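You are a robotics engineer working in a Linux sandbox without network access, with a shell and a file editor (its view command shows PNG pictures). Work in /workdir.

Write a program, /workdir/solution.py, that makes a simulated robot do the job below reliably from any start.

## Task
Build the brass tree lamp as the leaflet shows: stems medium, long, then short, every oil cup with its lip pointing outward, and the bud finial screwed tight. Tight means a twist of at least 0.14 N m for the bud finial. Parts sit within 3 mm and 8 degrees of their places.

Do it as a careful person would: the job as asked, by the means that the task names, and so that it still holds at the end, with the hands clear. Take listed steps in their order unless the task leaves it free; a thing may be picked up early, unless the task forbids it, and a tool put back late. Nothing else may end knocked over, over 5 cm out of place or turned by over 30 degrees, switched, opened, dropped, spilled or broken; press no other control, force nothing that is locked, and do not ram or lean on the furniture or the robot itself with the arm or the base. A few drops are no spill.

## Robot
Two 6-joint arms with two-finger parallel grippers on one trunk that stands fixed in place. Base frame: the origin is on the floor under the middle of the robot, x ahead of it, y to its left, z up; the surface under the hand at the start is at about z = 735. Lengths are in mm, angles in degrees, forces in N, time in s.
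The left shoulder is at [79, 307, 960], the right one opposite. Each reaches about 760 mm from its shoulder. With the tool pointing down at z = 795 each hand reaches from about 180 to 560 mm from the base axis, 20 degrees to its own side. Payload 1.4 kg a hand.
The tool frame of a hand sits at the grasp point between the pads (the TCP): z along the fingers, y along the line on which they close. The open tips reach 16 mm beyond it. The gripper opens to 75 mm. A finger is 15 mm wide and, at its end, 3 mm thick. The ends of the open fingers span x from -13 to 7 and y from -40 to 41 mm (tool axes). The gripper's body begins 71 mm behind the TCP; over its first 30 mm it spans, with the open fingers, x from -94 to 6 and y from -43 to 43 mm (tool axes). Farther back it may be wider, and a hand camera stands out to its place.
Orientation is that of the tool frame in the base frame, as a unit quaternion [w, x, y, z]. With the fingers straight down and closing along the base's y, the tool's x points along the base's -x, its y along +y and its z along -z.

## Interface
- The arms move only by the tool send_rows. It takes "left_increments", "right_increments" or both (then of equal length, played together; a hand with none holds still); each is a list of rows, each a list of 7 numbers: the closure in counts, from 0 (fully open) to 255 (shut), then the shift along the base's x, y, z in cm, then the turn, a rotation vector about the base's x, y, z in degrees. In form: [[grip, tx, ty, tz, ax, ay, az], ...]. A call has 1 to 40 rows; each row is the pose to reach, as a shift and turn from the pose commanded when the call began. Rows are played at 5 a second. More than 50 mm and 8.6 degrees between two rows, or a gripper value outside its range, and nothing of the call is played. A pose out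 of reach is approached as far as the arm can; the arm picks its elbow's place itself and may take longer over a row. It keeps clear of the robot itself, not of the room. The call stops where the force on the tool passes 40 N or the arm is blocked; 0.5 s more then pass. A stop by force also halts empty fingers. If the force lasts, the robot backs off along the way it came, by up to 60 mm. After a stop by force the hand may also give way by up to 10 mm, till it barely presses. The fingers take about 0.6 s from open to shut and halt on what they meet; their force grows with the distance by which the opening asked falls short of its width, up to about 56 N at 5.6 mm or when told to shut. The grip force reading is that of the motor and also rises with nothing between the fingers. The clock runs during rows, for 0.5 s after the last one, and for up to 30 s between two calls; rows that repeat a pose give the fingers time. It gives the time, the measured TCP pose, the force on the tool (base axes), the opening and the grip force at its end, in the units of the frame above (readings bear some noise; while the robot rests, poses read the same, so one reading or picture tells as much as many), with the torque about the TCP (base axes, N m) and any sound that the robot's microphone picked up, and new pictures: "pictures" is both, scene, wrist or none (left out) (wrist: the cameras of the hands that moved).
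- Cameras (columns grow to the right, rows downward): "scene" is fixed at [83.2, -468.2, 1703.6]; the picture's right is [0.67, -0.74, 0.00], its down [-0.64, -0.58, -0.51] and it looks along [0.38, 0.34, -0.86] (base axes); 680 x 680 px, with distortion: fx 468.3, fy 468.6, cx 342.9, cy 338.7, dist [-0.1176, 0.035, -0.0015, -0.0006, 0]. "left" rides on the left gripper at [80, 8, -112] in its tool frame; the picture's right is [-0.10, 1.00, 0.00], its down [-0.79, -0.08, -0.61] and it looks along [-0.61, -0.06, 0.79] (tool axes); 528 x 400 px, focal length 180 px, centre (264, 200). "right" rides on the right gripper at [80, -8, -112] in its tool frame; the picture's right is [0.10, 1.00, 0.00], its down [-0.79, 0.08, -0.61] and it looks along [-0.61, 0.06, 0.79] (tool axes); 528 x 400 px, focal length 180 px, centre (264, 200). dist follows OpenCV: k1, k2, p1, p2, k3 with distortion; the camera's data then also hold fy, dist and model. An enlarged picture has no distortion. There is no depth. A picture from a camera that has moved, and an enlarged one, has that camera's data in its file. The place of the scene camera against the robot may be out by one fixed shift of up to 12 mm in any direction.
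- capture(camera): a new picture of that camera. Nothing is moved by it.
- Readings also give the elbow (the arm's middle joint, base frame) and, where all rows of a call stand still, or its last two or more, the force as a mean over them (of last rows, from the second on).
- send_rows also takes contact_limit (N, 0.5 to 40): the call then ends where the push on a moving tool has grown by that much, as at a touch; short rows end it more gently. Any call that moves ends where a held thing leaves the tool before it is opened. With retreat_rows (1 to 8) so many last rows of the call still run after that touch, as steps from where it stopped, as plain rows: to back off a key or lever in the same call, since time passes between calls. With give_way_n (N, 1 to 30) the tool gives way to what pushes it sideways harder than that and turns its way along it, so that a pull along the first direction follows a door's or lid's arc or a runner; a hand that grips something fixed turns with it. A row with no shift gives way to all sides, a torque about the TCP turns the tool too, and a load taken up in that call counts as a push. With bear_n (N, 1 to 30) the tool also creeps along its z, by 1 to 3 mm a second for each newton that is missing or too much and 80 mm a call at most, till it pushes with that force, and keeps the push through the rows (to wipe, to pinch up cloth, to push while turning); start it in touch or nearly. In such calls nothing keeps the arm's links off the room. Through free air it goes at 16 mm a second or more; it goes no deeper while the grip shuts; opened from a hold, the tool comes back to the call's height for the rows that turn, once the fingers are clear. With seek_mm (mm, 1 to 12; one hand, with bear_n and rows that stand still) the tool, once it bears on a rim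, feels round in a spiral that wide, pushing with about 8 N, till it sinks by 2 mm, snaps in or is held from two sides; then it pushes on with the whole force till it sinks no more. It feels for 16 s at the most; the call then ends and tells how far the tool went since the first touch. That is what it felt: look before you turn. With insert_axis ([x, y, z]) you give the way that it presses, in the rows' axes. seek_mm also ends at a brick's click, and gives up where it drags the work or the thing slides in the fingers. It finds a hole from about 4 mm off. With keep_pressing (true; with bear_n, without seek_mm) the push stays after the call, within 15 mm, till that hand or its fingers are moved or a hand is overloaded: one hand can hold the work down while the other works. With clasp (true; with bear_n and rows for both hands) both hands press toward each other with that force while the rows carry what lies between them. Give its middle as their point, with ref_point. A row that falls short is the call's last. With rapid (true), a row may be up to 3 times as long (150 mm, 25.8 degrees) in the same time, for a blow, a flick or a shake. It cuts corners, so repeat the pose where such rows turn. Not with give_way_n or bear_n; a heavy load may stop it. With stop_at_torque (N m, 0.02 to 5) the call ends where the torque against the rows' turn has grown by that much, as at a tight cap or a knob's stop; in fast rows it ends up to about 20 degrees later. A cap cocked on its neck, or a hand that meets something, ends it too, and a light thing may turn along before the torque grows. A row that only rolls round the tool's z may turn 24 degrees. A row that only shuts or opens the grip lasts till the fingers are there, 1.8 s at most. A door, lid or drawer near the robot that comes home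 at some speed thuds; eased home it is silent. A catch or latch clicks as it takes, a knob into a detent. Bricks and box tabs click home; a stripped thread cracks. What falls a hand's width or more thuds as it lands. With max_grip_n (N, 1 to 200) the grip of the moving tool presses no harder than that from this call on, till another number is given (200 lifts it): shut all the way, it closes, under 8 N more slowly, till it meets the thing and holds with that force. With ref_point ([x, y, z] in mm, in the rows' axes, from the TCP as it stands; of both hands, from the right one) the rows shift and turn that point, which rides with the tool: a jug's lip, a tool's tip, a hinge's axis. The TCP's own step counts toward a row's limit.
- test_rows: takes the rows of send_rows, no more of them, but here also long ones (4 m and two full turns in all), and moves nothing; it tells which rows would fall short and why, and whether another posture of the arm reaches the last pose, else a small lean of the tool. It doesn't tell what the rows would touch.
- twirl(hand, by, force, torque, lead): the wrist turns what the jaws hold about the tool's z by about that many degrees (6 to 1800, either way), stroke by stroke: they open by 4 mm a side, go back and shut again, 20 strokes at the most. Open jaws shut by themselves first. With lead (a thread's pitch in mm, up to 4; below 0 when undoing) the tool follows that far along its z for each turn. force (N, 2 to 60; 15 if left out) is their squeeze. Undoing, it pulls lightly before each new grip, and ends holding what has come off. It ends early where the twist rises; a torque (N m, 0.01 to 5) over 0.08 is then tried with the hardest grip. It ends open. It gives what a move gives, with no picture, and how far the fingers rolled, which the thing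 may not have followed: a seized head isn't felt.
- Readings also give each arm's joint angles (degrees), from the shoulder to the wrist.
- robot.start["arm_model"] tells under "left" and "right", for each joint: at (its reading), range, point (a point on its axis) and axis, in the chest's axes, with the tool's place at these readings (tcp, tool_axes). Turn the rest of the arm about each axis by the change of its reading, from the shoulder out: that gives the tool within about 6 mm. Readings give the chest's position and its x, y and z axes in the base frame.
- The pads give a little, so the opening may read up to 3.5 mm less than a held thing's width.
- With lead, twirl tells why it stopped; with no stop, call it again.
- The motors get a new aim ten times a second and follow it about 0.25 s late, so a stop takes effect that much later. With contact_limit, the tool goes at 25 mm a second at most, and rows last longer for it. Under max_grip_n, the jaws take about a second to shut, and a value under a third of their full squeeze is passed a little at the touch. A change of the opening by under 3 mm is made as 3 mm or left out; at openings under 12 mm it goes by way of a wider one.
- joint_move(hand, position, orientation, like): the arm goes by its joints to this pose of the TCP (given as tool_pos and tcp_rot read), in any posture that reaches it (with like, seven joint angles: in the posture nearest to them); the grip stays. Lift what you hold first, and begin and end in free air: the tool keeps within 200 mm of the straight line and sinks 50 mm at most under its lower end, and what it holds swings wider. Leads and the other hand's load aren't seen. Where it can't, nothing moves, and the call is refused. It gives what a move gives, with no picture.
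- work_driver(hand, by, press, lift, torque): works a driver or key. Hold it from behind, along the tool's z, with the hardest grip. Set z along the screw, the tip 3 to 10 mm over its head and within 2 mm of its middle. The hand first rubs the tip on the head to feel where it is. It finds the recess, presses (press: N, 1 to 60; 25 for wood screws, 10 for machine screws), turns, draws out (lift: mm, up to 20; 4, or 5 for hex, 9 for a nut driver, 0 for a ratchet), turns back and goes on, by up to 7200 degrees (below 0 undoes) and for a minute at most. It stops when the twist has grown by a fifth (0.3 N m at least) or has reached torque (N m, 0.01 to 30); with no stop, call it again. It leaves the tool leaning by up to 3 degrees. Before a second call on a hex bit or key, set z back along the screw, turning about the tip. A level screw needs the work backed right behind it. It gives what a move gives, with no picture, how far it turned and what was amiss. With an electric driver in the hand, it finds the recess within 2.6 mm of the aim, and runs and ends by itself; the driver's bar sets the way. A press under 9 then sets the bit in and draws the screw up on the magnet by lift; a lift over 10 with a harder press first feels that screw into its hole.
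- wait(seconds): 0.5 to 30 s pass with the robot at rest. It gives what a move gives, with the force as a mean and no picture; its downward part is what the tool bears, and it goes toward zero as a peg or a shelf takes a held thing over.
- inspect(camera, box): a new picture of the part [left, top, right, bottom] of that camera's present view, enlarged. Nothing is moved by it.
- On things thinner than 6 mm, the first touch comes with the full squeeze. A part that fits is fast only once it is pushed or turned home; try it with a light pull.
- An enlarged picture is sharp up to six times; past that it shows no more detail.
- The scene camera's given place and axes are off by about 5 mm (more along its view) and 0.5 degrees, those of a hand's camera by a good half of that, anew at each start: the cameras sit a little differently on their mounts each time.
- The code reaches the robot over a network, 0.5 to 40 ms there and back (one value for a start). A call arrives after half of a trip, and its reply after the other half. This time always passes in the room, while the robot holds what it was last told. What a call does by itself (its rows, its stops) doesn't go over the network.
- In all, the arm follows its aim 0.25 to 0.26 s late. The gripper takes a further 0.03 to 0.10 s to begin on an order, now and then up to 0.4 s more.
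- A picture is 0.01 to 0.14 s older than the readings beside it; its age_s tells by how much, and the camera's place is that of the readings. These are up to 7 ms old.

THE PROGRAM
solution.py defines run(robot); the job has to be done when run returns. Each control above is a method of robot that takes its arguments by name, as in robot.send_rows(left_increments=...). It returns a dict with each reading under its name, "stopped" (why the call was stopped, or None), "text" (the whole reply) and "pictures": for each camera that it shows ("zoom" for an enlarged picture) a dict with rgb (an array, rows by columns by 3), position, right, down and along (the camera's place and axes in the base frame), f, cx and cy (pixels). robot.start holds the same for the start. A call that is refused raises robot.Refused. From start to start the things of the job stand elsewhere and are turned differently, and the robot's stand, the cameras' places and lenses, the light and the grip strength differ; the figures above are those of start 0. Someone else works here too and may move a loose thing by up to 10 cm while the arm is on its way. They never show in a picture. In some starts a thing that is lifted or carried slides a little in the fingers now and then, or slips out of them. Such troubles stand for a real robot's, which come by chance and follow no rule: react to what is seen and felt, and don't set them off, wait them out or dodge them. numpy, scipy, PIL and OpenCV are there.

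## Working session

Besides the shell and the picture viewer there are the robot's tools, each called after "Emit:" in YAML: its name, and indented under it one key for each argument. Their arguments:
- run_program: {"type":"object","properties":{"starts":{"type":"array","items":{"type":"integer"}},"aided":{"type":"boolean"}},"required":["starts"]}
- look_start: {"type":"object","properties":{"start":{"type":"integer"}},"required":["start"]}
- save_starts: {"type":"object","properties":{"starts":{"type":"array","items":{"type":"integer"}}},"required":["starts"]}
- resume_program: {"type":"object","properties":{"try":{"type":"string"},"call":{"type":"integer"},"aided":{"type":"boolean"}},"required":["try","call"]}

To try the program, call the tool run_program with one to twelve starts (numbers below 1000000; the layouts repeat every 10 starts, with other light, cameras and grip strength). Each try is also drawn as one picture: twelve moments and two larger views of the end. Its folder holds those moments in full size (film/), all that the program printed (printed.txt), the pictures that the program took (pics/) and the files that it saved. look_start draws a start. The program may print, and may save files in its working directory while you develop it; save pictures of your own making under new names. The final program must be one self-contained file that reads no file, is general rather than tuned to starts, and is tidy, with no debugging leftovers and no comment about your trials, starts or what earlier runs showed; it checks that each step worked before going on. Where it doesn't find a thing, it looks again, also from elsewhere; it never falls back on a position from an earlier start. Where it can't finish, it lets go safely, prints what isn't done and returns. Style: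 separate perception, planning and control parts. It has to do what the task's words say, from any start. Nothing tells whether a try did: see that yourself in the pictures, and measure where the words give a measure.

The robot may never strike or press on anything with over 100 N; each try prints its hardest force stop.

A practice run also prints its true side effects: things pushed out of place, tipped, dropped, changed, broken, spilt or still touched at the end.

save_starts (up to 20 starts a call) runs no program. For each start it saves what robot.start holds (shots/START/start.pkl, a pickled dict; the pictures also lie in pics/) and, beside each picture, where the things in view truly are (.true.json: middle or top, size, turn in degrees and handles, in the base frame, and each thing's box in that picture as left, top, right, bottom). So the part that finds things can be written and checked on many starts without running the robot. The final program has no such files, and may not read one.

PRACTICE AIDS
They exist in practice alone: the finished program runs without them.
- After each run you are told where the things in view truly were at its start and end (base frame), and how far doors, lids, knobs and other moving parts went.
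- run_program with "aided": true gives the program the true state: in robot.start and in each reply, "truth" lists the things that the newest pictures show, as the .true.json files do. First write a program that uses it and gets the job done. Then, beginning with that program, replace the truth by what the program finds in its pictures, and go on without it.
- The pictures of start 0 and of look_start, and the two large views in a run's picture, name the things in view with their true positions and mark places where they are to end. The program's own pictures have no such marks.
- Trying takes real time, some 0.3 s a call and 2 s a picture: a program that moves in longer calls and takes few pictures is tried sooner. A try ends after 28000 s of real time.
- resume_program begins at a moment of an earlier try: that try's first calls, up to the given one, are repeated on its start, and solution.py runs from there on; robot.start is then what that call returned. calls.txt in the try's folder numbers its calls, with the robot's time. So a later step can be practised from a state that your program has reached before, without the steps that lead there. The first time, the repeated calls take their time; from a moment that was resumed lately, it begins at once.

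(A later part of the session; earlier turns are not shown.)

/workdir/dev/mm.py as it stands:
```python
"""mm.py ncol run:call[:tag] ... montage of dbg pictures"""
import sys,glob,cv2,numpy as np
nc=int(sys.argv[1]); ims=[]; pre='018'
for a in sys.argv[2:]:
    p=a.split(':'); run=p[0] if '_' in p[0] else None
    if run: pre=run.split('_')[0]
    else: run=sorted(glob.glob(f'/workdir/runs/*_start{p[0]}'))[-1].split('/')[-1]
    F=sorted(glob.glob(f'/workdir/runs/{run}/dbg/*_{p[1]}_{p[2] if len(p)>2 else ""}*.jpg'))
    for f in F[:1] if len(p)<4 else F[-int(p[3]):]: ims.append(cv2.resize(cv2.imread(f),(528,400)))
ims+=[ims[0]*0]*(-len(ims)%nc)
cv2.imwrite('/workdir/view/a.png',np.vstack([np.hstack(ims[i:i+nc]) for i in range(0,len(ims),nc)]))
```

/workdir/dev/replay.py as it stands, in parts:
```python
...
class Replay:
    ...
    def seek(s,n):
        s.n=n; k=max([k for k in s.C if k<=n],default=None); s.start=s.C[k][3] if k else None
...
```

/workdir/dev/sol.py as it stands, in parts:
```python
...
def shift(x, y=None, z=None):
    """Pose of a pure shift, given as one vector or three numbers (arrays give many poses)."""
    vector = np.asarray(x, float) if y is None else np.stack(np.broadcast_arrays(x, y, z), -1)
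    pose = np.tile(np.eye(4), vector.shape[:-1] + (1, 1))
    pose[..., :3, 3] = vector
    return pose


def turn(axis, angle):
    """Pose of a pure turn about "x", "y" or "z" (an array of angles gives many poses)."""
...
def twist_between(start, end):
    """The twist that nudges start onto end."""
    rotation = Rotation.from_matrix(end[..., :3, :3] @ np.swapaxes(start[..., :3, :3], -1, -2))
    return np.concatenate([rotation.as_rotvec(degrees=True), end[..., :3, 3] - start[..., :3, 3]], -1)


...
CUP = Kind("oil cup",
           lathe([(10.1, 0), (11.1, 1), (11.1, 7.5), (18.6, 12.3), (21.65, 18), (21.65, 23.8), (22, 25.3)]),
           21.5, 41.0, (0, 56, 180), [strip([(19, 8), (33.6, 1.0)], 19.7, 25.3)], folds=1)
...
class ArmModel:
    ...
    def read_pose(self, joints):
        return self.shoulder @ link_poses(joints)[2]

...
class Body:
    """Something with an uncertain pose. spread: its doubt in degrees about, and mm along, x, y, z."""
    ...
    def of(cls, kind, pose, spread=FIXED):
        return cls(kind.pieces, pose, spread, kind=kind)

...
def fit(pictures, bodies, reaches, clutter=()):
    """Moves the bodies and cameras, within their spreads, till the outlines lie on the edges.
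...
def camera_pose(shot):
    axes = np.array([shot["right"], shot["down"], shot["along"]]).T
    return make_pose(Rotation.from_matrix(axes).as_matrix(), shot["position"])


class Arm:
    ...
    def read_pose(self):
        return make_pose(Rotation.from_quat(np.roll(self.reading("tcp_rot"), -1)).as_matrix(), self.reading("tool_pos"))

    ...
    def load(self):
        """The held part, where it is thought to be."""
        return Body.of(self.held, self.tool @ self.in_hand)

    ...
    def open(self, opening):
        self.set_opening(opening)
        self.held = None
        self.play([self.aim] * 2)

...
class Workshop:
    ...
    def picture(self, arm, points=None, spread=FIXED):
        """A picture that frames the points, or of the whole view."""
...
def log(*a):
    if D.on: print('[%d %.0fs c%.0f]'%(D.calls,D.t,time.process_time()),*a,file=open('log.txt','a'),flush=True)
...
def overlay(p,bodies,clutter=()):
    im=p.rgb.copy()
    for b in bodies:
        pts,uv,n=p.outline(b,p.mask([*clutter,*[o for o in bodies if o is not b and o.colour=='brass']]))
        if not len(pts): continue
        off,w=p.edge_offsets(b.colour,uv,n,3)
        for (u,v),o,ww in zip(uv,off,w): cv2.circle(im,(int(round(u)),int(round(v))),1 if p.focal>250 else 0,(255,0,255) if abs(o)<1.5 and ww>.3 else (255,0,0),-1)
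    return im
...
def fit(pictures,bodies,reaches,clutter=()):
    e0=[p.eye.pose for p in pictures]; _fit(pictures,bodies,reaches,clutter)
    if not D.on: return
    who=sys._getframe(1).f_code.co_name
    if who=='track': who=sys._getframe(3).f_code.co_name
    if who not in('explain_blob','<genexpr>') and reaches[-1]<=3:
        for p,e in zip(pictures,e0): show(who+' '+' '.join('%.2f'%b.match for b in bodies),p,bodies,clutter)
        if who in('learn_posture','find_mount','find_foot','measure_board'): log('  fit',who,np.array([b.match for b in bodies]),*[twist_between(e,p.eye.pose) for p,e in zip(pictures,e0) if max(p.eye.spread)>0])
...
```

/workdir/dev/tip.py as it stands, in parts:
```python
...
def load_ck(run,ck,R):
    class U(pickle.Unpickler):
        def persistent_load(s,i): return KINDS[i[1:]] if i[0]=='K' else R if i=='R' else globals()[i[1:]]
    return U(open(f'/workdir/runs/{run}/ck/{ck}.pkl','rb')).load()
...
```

View /workdir/view/a.png

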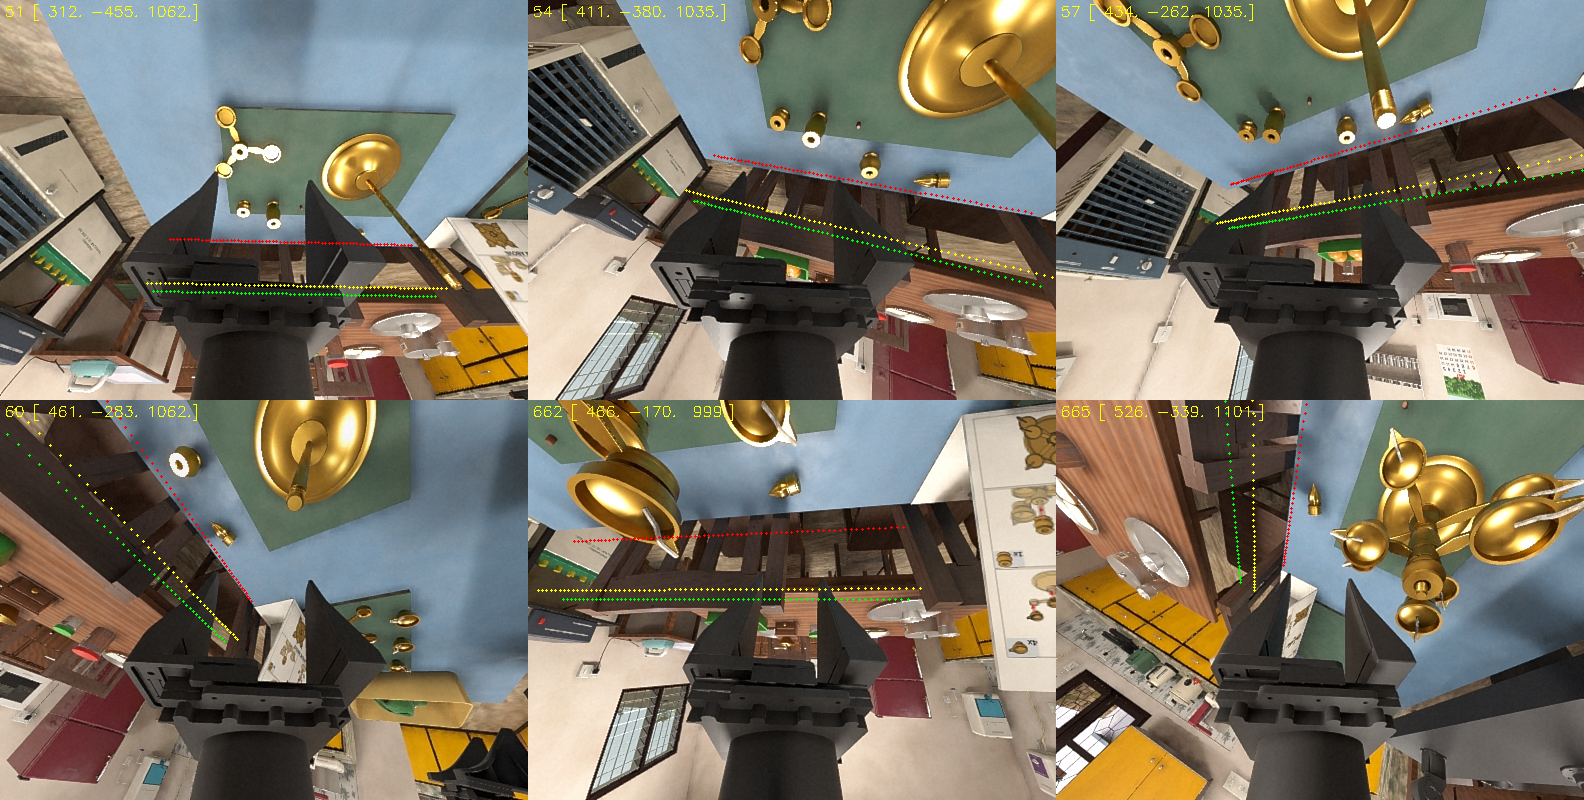

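```bash
cd /workdir; sed -n 369,384p runs/020_start56/log.txt | cut -c1-170; grep "^\[66[0-9] " runs/020_start56/moves.txt | cut -c1-220; python3 dev/mm.py 2 020_start56:662 020_start56:666:find:0 020_start56:666:find:1 020_start56:665; cat /tmp/ev8.txt; ps aux | grep ev8 | head -3
```

```text
[659 847s c132] ==== CKPT fitting the bud finial
[659 847s c133] SETBACK no way to take the bud finial 
[659 847s c133] ==== CKPT fitting the bud finial
[662 856s c133]   fit learn_posture [0.08 0.09 0.05] [-0.18  0.01 -0.16  0.85 -1.57 -1.38]
[665 861s c134]   fit learn_posture [0.91 0.79 0.83] [ 0.4   0.09  0.42 -0.88  1.47  0.5 ]
[666 861s c135]   found bud finial [ 619.39 -391.96  749.42] tilt 89 yaw -11 match 0.51
[668 868s c136]   fit learn_posture [0.97 0.   0.9 ] [-0.07 -0.02  0.23 -2.68  0.5  -0.91]
[671 872s c136]   fit learn_posture [0.94 0.74 0.69] [-0.06  0.18  0.03 -0.63  0.62 -1.61]
[672 872s c137] MOVE bud finial(619,-392 t89) r c35 a=133 END wp=48 az=33 -> (301,-607 t89)
[674 875s c137]   fit learn_posture [0.93 0.8  0.7 ] [-0.29  0.53 -0.02 -2.41  1.69  2.72]
[675 875s c137] look bud finial 0.00 [  0.     0.     0.   -10.63   4.35  -1.38]
[675 875s c137] SETBACK the bud finial is not where it was 
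[675 875s c137] ==== CKPT fitting the bud finial
[677 880s c138]   fit learn_posture [0.95 0.   0.87] [-0.04  0.18 -0.02 -2.66 -0.71 -2.06]
[680 885s c138]   fit learn_posture [0.96 0.48 0.82] [ 0.07  0.35 -0.2   1.33  1.25 -0.21]
[681 885s c139]   found bud finial [ 666.58 -209.1   752.22] tilt 111 yaw 139 match 0.70
[660 853s] l 20 lag [ 0.   -0.11 -0.06 -0.13  0.81  0.15] F [2.  0.3 1.9] M [0.02 0.02 0.02] w 58.1 q [ 15. -15.  95.  65.   0.   0.]  
[661 856s] r 12 lag [-0.13  1.08  0.33 -2.52 -0.39 -1.91] F [4.5 1.2 1.2] M [0.   0.03 0.01] w 47.5 q [14. 61. 24. 73. 12. 23.]  
[664 861s] r 21 lag [ 0.58  0.19 -0.14  0.49 -0.42  1.8 ] F [-3.6 -0.4 -0.9] M [ 0.01  0.   -0.01] w 47.5 q [ 11.  30.  65.  63.  -4. -89.]  
[667 868s] r 25 lag [-0.61 -0.14 -0.44  1.87 -0.42  3.69] F [ 1.5 -0.6  0.8] M [0.01 0.04 0.04] w 47.5 q [-13.  63.  31.  75.  -3.  60.]  
agent    10402  0.0  0.1   5260  4224 ?        S    03:32   0:00 /bin/bash dev/par.sh ev8.py
```

View /workdir/view/a.png

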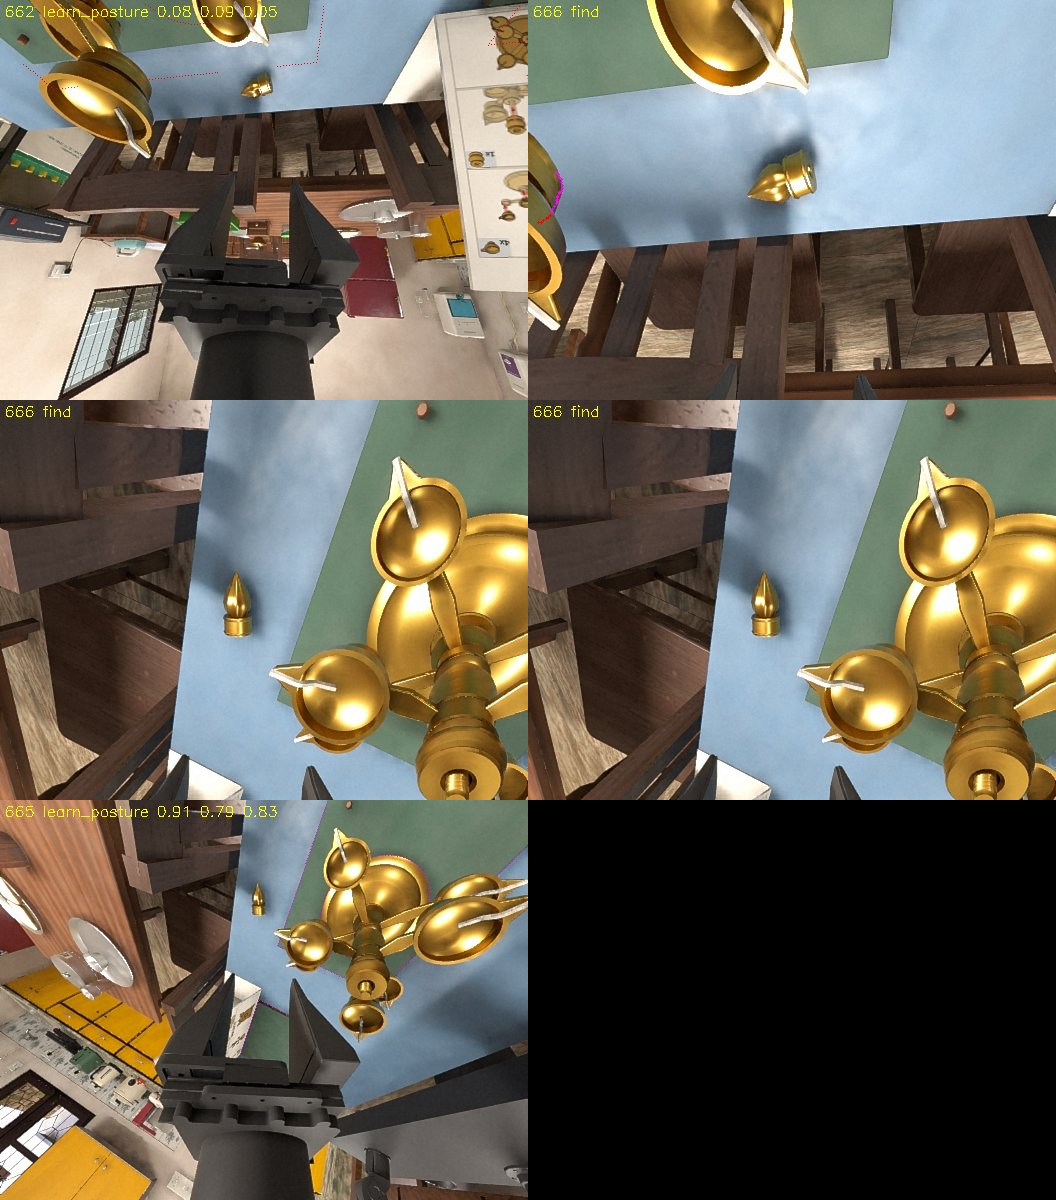

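```bash
cd /workdir/dev; cat > r4.py <<'EOF'
from tip import *
run='020_start56'; R=Replay('/workdir/runs/'+run); R.seek(142); A=load_ck(run,659,R); shop=A.shop; a=shop.builder
for n in (661,664,667):
    r=R.C[n][3]; a.reply=r; print(n,a.joints,r['right_joint angles'],r['right_elbow'],r['time'],len(R.C[n][2]['right_increments'])); print([l for l in r['text'].split('\n') if not l.startswith(('time:','left_','right_','chest'))])
    c=json.load(open(R.P[n+1][:-4]+'.json')); print(twist_between(a.read_pose@a.read_mount,camera_pose(c)),c.get('age_s'))
    c=json.load(open(R.P[n+2][:-4]+'.json')); print(twist_between(a.read_pose@a.read_mount,camera_pose(c)),c.get('age_s'))
R.seek(661)
for arm in shop.arms: arm.reply=R.start
p=shop.picture(a,spread=(5,5,5,30,30,30)); e0=p.eye.pose; sc=A.scene
p.eye.pose=e0@turn('x',7.)
marks=sc.boards+[Body.of(b.kind,b.pose) for b in sc.fitted if b.kind is CUP]
fit([p],marks,(20,16,12,8,6,4,3,2,2)); print([round(m.match,2) for m in marks],twist_between(e0,p.eye.pose))
cv2.imwrite('/workdir/view/a.png',overlay(p,marks)[...,::-1])
EOF
python3 r4.py
```

```text
661 [13.84 61.01 23.55 73.28 12.17 22.62] [13.8, 60.9, 0.0, 23.8, 73.1, 102.2, 22.7] [302.8, -240.1, 1088.0] 856.0 12
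["right joints allow a turn about the tool's z of: [90.0, -10.0]"]
[ 0.02  0.02 -0.08  0.29  0.09  0.08] 0.117
[-0.05  0.34 -0.08 -0.01  0.09 -1.32] 0.116
664 [ 10.81  30.21  64.94  63.22  -3.97 -89.09] [10.8, 30.3, 0.0, 64.8, 63.3, 86.1, -89.0] [210.0, -271.1, 1188.0] 860.9 21
["right joints allow a turn about the tool's z of: [210.0, -20.0]"]
[ 0.06  0.01 -0.09  0.46  0.44  0.08] 0.085
[ 0.05 -0.   -0.06  0.46  0.64  0.18] 0.094
667 [-12.58  62.84  30.95  75.23  -2.7   60.1 ] [-12.6, 62.7, 0.0, 31.2, 75.1, 87.3, 60.3] [309.1, -355.1, 1080.9] 868.5 25
["right joints allow a turn about the tool's z of: [50.0, -10.0]"]
[-0.01  0.14 -0.15  0.04  0.3  -0.18] 0.115
[ 0.01  0.16 -0.13 -0.06  0.3  -0.18] 0.101
[np.float64(0.23), np.float64(0.14), np.float64(0.11), np.float64(0.2), np.float64(0.0), np.float64(0.0), np.float64(0.14), np.float64(0.0), np.float64(0.0)] [ 1.41 13.65 -4.72 22.35  4.38 12.1 ]
```

```bash
cd /workdir/dev; cat > r5.py <<'EOF'
from tip import *
run='020_start56'; R=Replay('/workdir/runs/'+run); R.seek(142); A=load_ck(run,659,R); shop=A.shop; a=shop.builder; sc=A.scene
R.seek(661)
for arm in shop.arms: arm.reply=R.start
p=shop.picture(a,spread=(5,5,5,30,30,30)); e0=p.eye.pose; out=[]
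print(a.model.errors,p.joints,a.joints, twist_between(a.read_pose,a.tool))
for ang in (-12,-8,-4,0,4):
  for dx in (-30,0,30):
    p.eye.pose=shift(dx,0,0)@e0@turn('x',float(ang))
    marks=sc.boards+[Body.of(b.kind,b.pose) for b in sc.fitted if b.kind is CUP]
    fit([p],marks,(20,16,12,8,6,4,3,2,2)); out.append((sum(m.match for m in marks),p.eye.pose,marks))
s,p.eye.pose,marks=max(out,key=lambda x:x[0]); print(np.array([m.match for m in marks]),twist_between(e0,p.eye.pose))
cv2.imwrite('/workdir/view/a.png',cv2.resize(overlay(p,marks)[...,::-1],None,fx=2,fy=2))
EOF
python3 r5.py; cat /tmp/ev8.txt
```

```text
[-0.23 -1.25  0.13 -7.56 -9.93 -6.21  0.15  1.02 -0.8  -1.33 -1.43  0.24  0.08 -0.2  -0.12  0.62  2.38 -1.08] [13.82 61.45 22.66 73.75 12.17 22.69] [13.84 61.01 23.55 73.28 12.17 22.62] [ 1.25 -2.2   0.72 -2.    1.11  1.32]
[0.74 0.   0.64 0.56 0.   0.   0.83 0.   0.  ] [ 1.44 -3.36  0.56  5.87  2.07 20.17]
```

View /workdir/view/a.png

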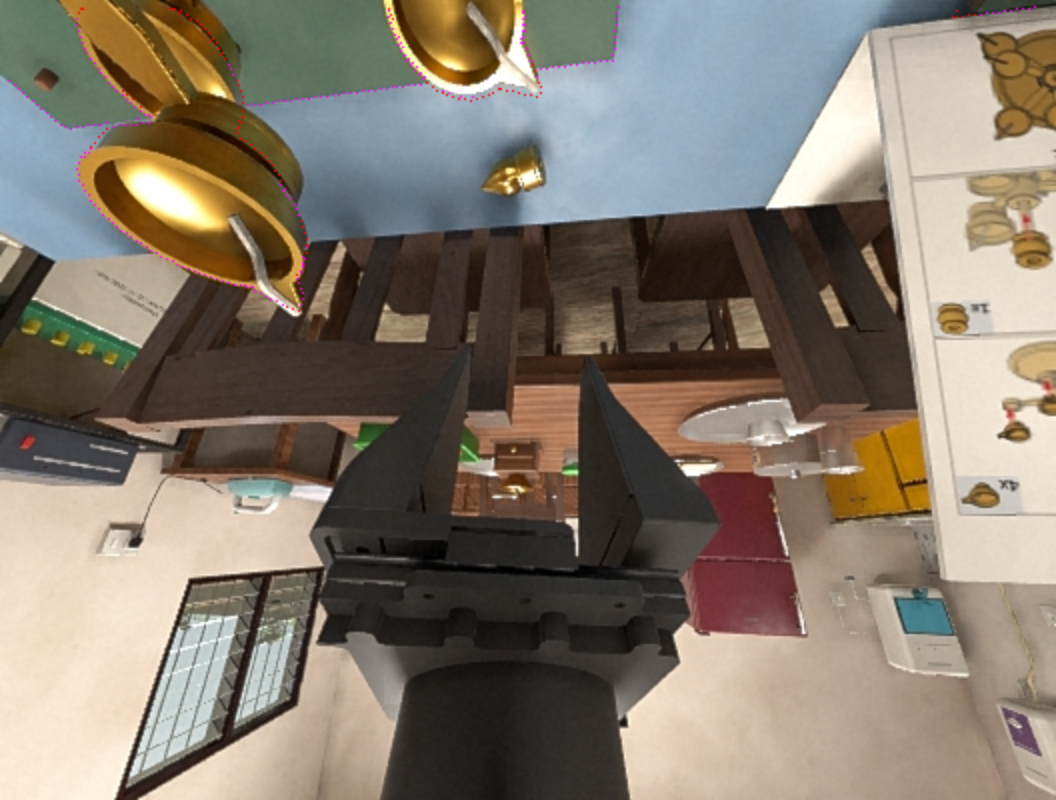

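```bash
cd /workdir; cat > dev/r6.py <<'EOF'
import re,glob,numpy as np
rows=[]
for f in sorted(glob.glob('/workdir/runs/0*/log.txt')):
    run=f.split('/')[3]
    if run[:3] not in('017','018','019','020'): continue
    Q={}
    for l in open(f.replace('log.txt','moves.txt')):
        m=re.match(r'\[(\d+) .*?\] (\w) .* q \[(.*?)\]',l); Q[int(m[1])]=(m[2],np.array(m[3].replace('.',' ').split(),float))
    for l in open(f):
        m=re.match(r'\[(\d+) .*learn_posture \[(.*?)\] \[(.*?)\]',l)
        if m and int(m[1])-1 in Q:
            s,q=Q[int(m[1])-1]; ma=np.array(m[2].split(),float); tw=np.array(m[3].split(),float)
            if q[2]<33 or ma.max()<.5: rows.append((q[2],run[-2:],m[1],s,q,ma,tw))
for r in sorted(rows,key=lambda r:r[0]): print(*r[1:])
EOF
python3 dev/r6.py | cut -c1-150 | head -70; cat /tmp/ev8.txt
```

```text
56 662 r [14. 61. 24. 73. 12. 23.] [0.08 0.09 0.05] [-0.18  0.01 -0.16  0.85 -1.57 -1.38]
30 1222 r [-22.  60.  25.  75.  17.  41.] [0.94 0.   0.  ] [ 0.03  0.   -0.07 -0.25  0.15 -0.18]
30 1302 r [-22.  60.  25.  75.  17.  40.] [0.93 0.   0.  ] [-0.11 -0.39  0.04  2.93 -0.43  1.41]
29 412 l [-7. 58. 26. 71. 11. 26.] [0.92 0.96 0.93] [-0.28 -0.08  0.23 -4.72  0.84 -2.18]
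33 693 r [-42.  58.  26.  69. -19. -39.] [0.9  0.   0.77] [ 0.36  0.27  0.01  0.8   5.21 -5.57]
36 929 r [-0. 62. 26. 75.  7. 61.] [0.23 0.   0.08] [-0.26  0.06 -0.01 -1.54 -2.9   0.78]
36 2095 l [-20.  60.  26.  85.   3. -62.] [0.89 0.97 0.  ] [-0.23 -0.49 -0.34 -2.84  1.2   0.25]
22 328 l [-16.  58.  27.  68. -15. -68.] [0.   0.89 0.  ] [ 0.21  0.27 -0.04 -3.02  0.81 -0.32]
30 1062 r [-22.  58.  27.  74.  17.  40.] [0.93 0.   0.  ] [ 0.1  -0.    0.03  0.08  0.83 -0.33]
30 1263 l [-40.  60.  27.  76. -22.  23.] [0.93 0.96 0.79] [-0.13  0.23 -0.01 -0.38  2.72 -0.07]
38 1179 l [-21.  58.  27.  85. -13.   5.] [0.06 0.18 0.24] [-0.86  0.07  0.   -0.72 -5.78 -1.8 ]
48 171 r [48. 76. 27. 21. -5. -8.] [0.   0.75 0.  ] [-0.29 -0.26  0.27  0.73 -0.13  2.  ]
25 641 r [31. 58. 28. 67. 14. 63.] [0.89 0.83 0.93] [-0.16 -0.09  0.31 -0.99 -1.93 -0.29]
30 988 r [ 26.  69.  28.  81.   9. -54.] [0.78 0.82 0.79] [ 0.2  -0.08 -0.01 -2.43 -1.27 -0.99]
33 666 r [-15.  55.  28.  78.  10.  37.] [0.02 0.   0.  ] [-0.07  0.2  -0.05 -1.37 -0.54 -0.13]
33 678 r [22. 55. 28. 78. 10. 37.] [0.48 0.31 0.2 ] [-0.55  0.34 -0.61 -0.82 -5.98 -1.9 ]
36 1294 r [-15.  56.  28.  84.  -9. -35.] [0.81 0.27 0.81] [-0.2   0.    0.09 -0.48  2.31 -1.15]
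38 146 r [48. 76. 28. 21. -5. -9.] [0.   0.69 0.  ] [-0.69 -0.3   0.31  1.83 -2.76  0.23]
25 623 r [31. 58. 29. 67. 13. 63.] [0.84 0.81 0.92] [-0.14  0.1   0.44 -1.91 -2.28 -0.23]
25 629 r [31. 57. 29. 66. 14. 63.] [0.86 0.72 0.92] [-0.04  0.14  0.24 -2.29 -2.64 -1.35]
25 635 r [31. 58. 29. 67. 13. 63.] [0.87 0.78 0.93] [-0.05 -0.05  0.15 -1.21 -2.63 -0.2 ]
30 1379 r [-3. 56. 29. 79.  9. 78.] [0.93 0.   0.76] [-0.13 -0.04 -0.02 -0.85 -0.87 -1.86]
36 139 r [20. 73. 29. 55. 52. 89.] [0.04 0.   0.84] [-0.65 -1.25  0.38  4.21  3.89  7.95]
25 644 r [ 28.  59.  30.  68.  -1. -61.] [0.96 0.9  0.9 ] [ 0.26  0.12  0.16  0.23 -1.06 -1.21]
25 656 r [ 28.  59.  30.  68.  -1. -61.] [0.96 0.93 0.9 ] [ 0.24  0.21  0.17 -0.25 -0.39 -0.75]
25 686 r [ 28.  60.  30.  68.  -1. -61.] [0.96 0.93 0.88] [ 0.34  0.07  0.05  0.86 -0.71 -1.06]
29 409 l [-15.  56.  30.  67. -11. -17.] [0.   0.92 0.  ] [ 0.01  0.46  0.11 -3.49  0.43 -1.92]
30 1142 r [-22.  57.  30.  72.  18.  40.] [0.94 0.   0.  ] [ 0.12  0.12  0.17 -0.58  1.19 -0.8 ]
30 1234 r [21. 54. 30. 82.  9. 38.] [0.93 0.93 0.88] [ 0.46  0.16  0.3  -0.87 -2.92  2.02]
30 1428 r [-16.  55.  30.  82. -12. -35.] [0.94 0.23 0.8 ] [-0.13  0.02  0.09  0.19  1.81 -0.61]
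33 830 r [22. 54. 30. 77.  9. 38.] [0.51 0.35 0.22] [-0.3   0.51 -0.74 -3.64 -5.87  1.95]
36 74 r [-3. 55. 30. 77.  8. 62.] [0.94 0.   0.93] [-0.09 -0.53  0.23  2.95 -0.03  3.39]
36 1166 r [-15.  55.  30.  83.  -9. -35.] [0.82 0.31 0.73] [ 0.05 -0.07  0.23 -0.43  1.28 -1.86]
36 1593 l [-20.  58.  30.  83.   3. -62.] [0.92 0.97 0.  ] [-0.13 -0.05 -0.36 -4.56  1.9  -1.17]
36 1797 l [-20.  58.  30.  83.   3. -61.] [0.9  0.97 0.  ] [-0.07 -0.03 -0.34 -3.89  1.5  -0.97]
36 1833 r [-15.  55.  30.  82.  -9. -35.] [0.82 0.3  0.79] [-0.02 -0.08  0.13 -0.32  1.1  -1.33]
36 1964 l [-20.  58.  30.  83.   3. -62.] [0.91 0.97 0.  ] [-0.04 -0.07 -0.36 -3.81  1.54 -1.23]
36 2037 r [17. 66. 30. 67.  7. 59.] [0.8  0.   0.84] [-0.19  0.23  0.19 -1.89 -0.46 -2.05]
38 1100 l [-21.  56.  30.  84. -12.   5.] [0.04 0.37 0.18] [ 0.14  0.51 -0.22 -1.48 -8.46 -6.15]
38 1255 r [36. 64. 30. 78. 14. 10.] [0.94 0.88 0.9 ] [ 0.22 -0.29  0.21 -2.76 -1.8  -0.52]
38 1279 r [ -0.  58.  30.  78. -22.  23.] [0.94 0.   0.89] [-0.15 -0.27 -0.03  1.28 -0.76  0.15]
43 60 r [-5. 52. 30. 78. -9. 18.] [0.89 0.76 0.7 ] [-0.01  0.62 -0.43 -2.89  1.31 -1.59]
48 74 r [ 5. 56. 30. 77.  5. 60.] [0.94 0.   0.9 ] [-0.27 -0.67 -0.29  3.31  0.31  2.26]
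48 80 r [ 3. 66. 30. 69.  9. 72.] [0.96 0.   0.93] [-0.22  0.15  0.05 -3.88  1.26 -1.26]
53 61 r [-18.  55.  30.  80. -11.  46.] [0.91 0.   0.94] [ 0.21  0.23  0.38 -2.75 -0.52 -2.43]
59 854 r [-11.  52.  30.  83.  -2.  33.] [0.95 0.   0.89] [-0.07  0.21  0.13 -0.52  0.4  -0.76]
21 167 r [-33.  53.  31.  78.  -7. -20.] [0.85 0.   0.69] [-0.04 -0.02 -0.11  0.39  1.14 -1.42]
25 668 r [ 28.  59.  31.  68.  -1. -61.] [0.96 0.91 0.88] [ 0.23  0.15  0.11  0.47 -1.09 -1.34]
25 680 r [ 28.  59.  31.  68.  -1. -61.] [0.96 0.92 0.88] [ 0.27  0.13  0.06  0.47 -1.27 -0.69]
30 995 r [21. 55. 31. 81.  9. 38.] [0.94 0.93 0.93] [ 0.08  0.18 -0.03 -1.93 -2.63  2.99]
30 1103 l [-40.  58.  31.  74. -22.  23.] [0.92 0.96 0.82] [-0.1   0.26  0.01 -0.41  2.71 -0.36]
30 1183 l [-40.  58.  31.  74. -22.  23.] [0.93 0.96 0.81] [-0.11  0.27 -0.02 -0.19  2.26 -0.22]
30 1317 r [ 23.  55.  31.  84.  -2. -57.] [0.9  0.89 0.63] [ 0.23  0.09  0.24 -0.58 -0.52 -1.55]
31 415 r [-18.  66.  31.  68.   9.  34.] [0.95 0.   0.  ] [ 0.14 -0.02 -0.07  0.37  0.71  0.05]
36 154 r [19. 71. 31. 53. 49. 84.] [0.93 0.   0.93] [ 0.24  0.14  0.03 -1.64 -0.34  2.94]
36 956 r [-15.  55.  31.  82.  -9. -35.] [0.8  0.26 0.78] [ 0.21 -0.04  0.34 -0.47  0.61 -2.05]
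36 1202 r [-26.  56.  31.  76.  -4. -59.] [0.84 0.8  0.78] [ 0.08 -0.14  0.11 -0.73  2.73 -1.2 ]
36 1431 r [-17.  61.  31.  82. -28.  32.] [0.91 0.   0.8 ] [-0.07  0.11  0.1   0.14  0.33 -2.05]
36 1468 l [-20.  58.  31.  82.   3. -61.] [0.92 0.97 0.  ] [-0.11 -0.01 -0.39 -3.73  1.76 -0.63]
36 1538 r [-15.  54.  31.  82.  -9. -35.] [0.79 0.31 0.76] [-0.02 -0.17  0.19 -0.53  1.31 -1.81]
36 1541 r [17. 66. 31. 66.  7. 60.] [0.78 0.   0.86] [-0.17  0.31  0.27 -2.09 -1.25 -2.87]
36 1724 l [-20.  58.  31.  82.   3. -62.] [0.91 0.97 0.  ] [ 0.01  0.03 -0.37 -4.74  1.81 -1.27]
36 1909 r [-15.  54.  31.  81.  -9. -35.] [0.82 0.24 0.8 ] [-0.23 -0.1   0.11 -0.21  2.64 -1.16]
36 1912 r [17. 65. 31. 66.  7. 60.] [0.79 0.   0.84] [-0.23  0.25  0.18 -1.64 -0.94 -2.9 ]
36 1927 r [-17.  61.  31.  83. -27.  32.] [0.9 0.  0.8] [-0.11  0.09  0.    0.27  0.78 -1.55]
38 1234 r [ 28.  62.  31.  70.  14. -70.] [0.89 0.34 0.65] [ 0.1   0.1   0.25 -1.7   0.06 -1.52]
50 57 r [-12.  53.  31.  84.  -3.  49.] [0.89 0.   0.92] [-0.11  0.28  0.2  -0.6  -0.26 -2.15]
56 668 r [-13.  63.  31.  75.  -3.  60.] [0.97 0.   0.9 ] [-0.07 -0.02  0.23 -2.68  0.5  -0.91]
56 683 r [15. 67. 31. 54. 25. 36.] [0.88 0.   0.  ] [-0.03  0.21 -0.12 -2.94 -0.22 -1.11]
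59 632 r [-10.  52.  31.  82.  -2.  33.] [0.95 0.   0.9 ] [ 0.01  0.23  0.11 -0.16  0.37 -0.14]
```

```bash
cd /workdir; cat /tmp/ev8.txt | tail -30; wc -l dev/src/*
```

```text
   197 dev/src/a_geometry.py
   211 dev/src/b_models.py
   579 dev/src/c_vision.py
   504 dev/src/d_planning.py
   168 dev/src/e_control.py
   306 dev/src/f_job.py
   581 dev/src/g_build.py
    80 dev/src/y_debug.py
  2626 total
```

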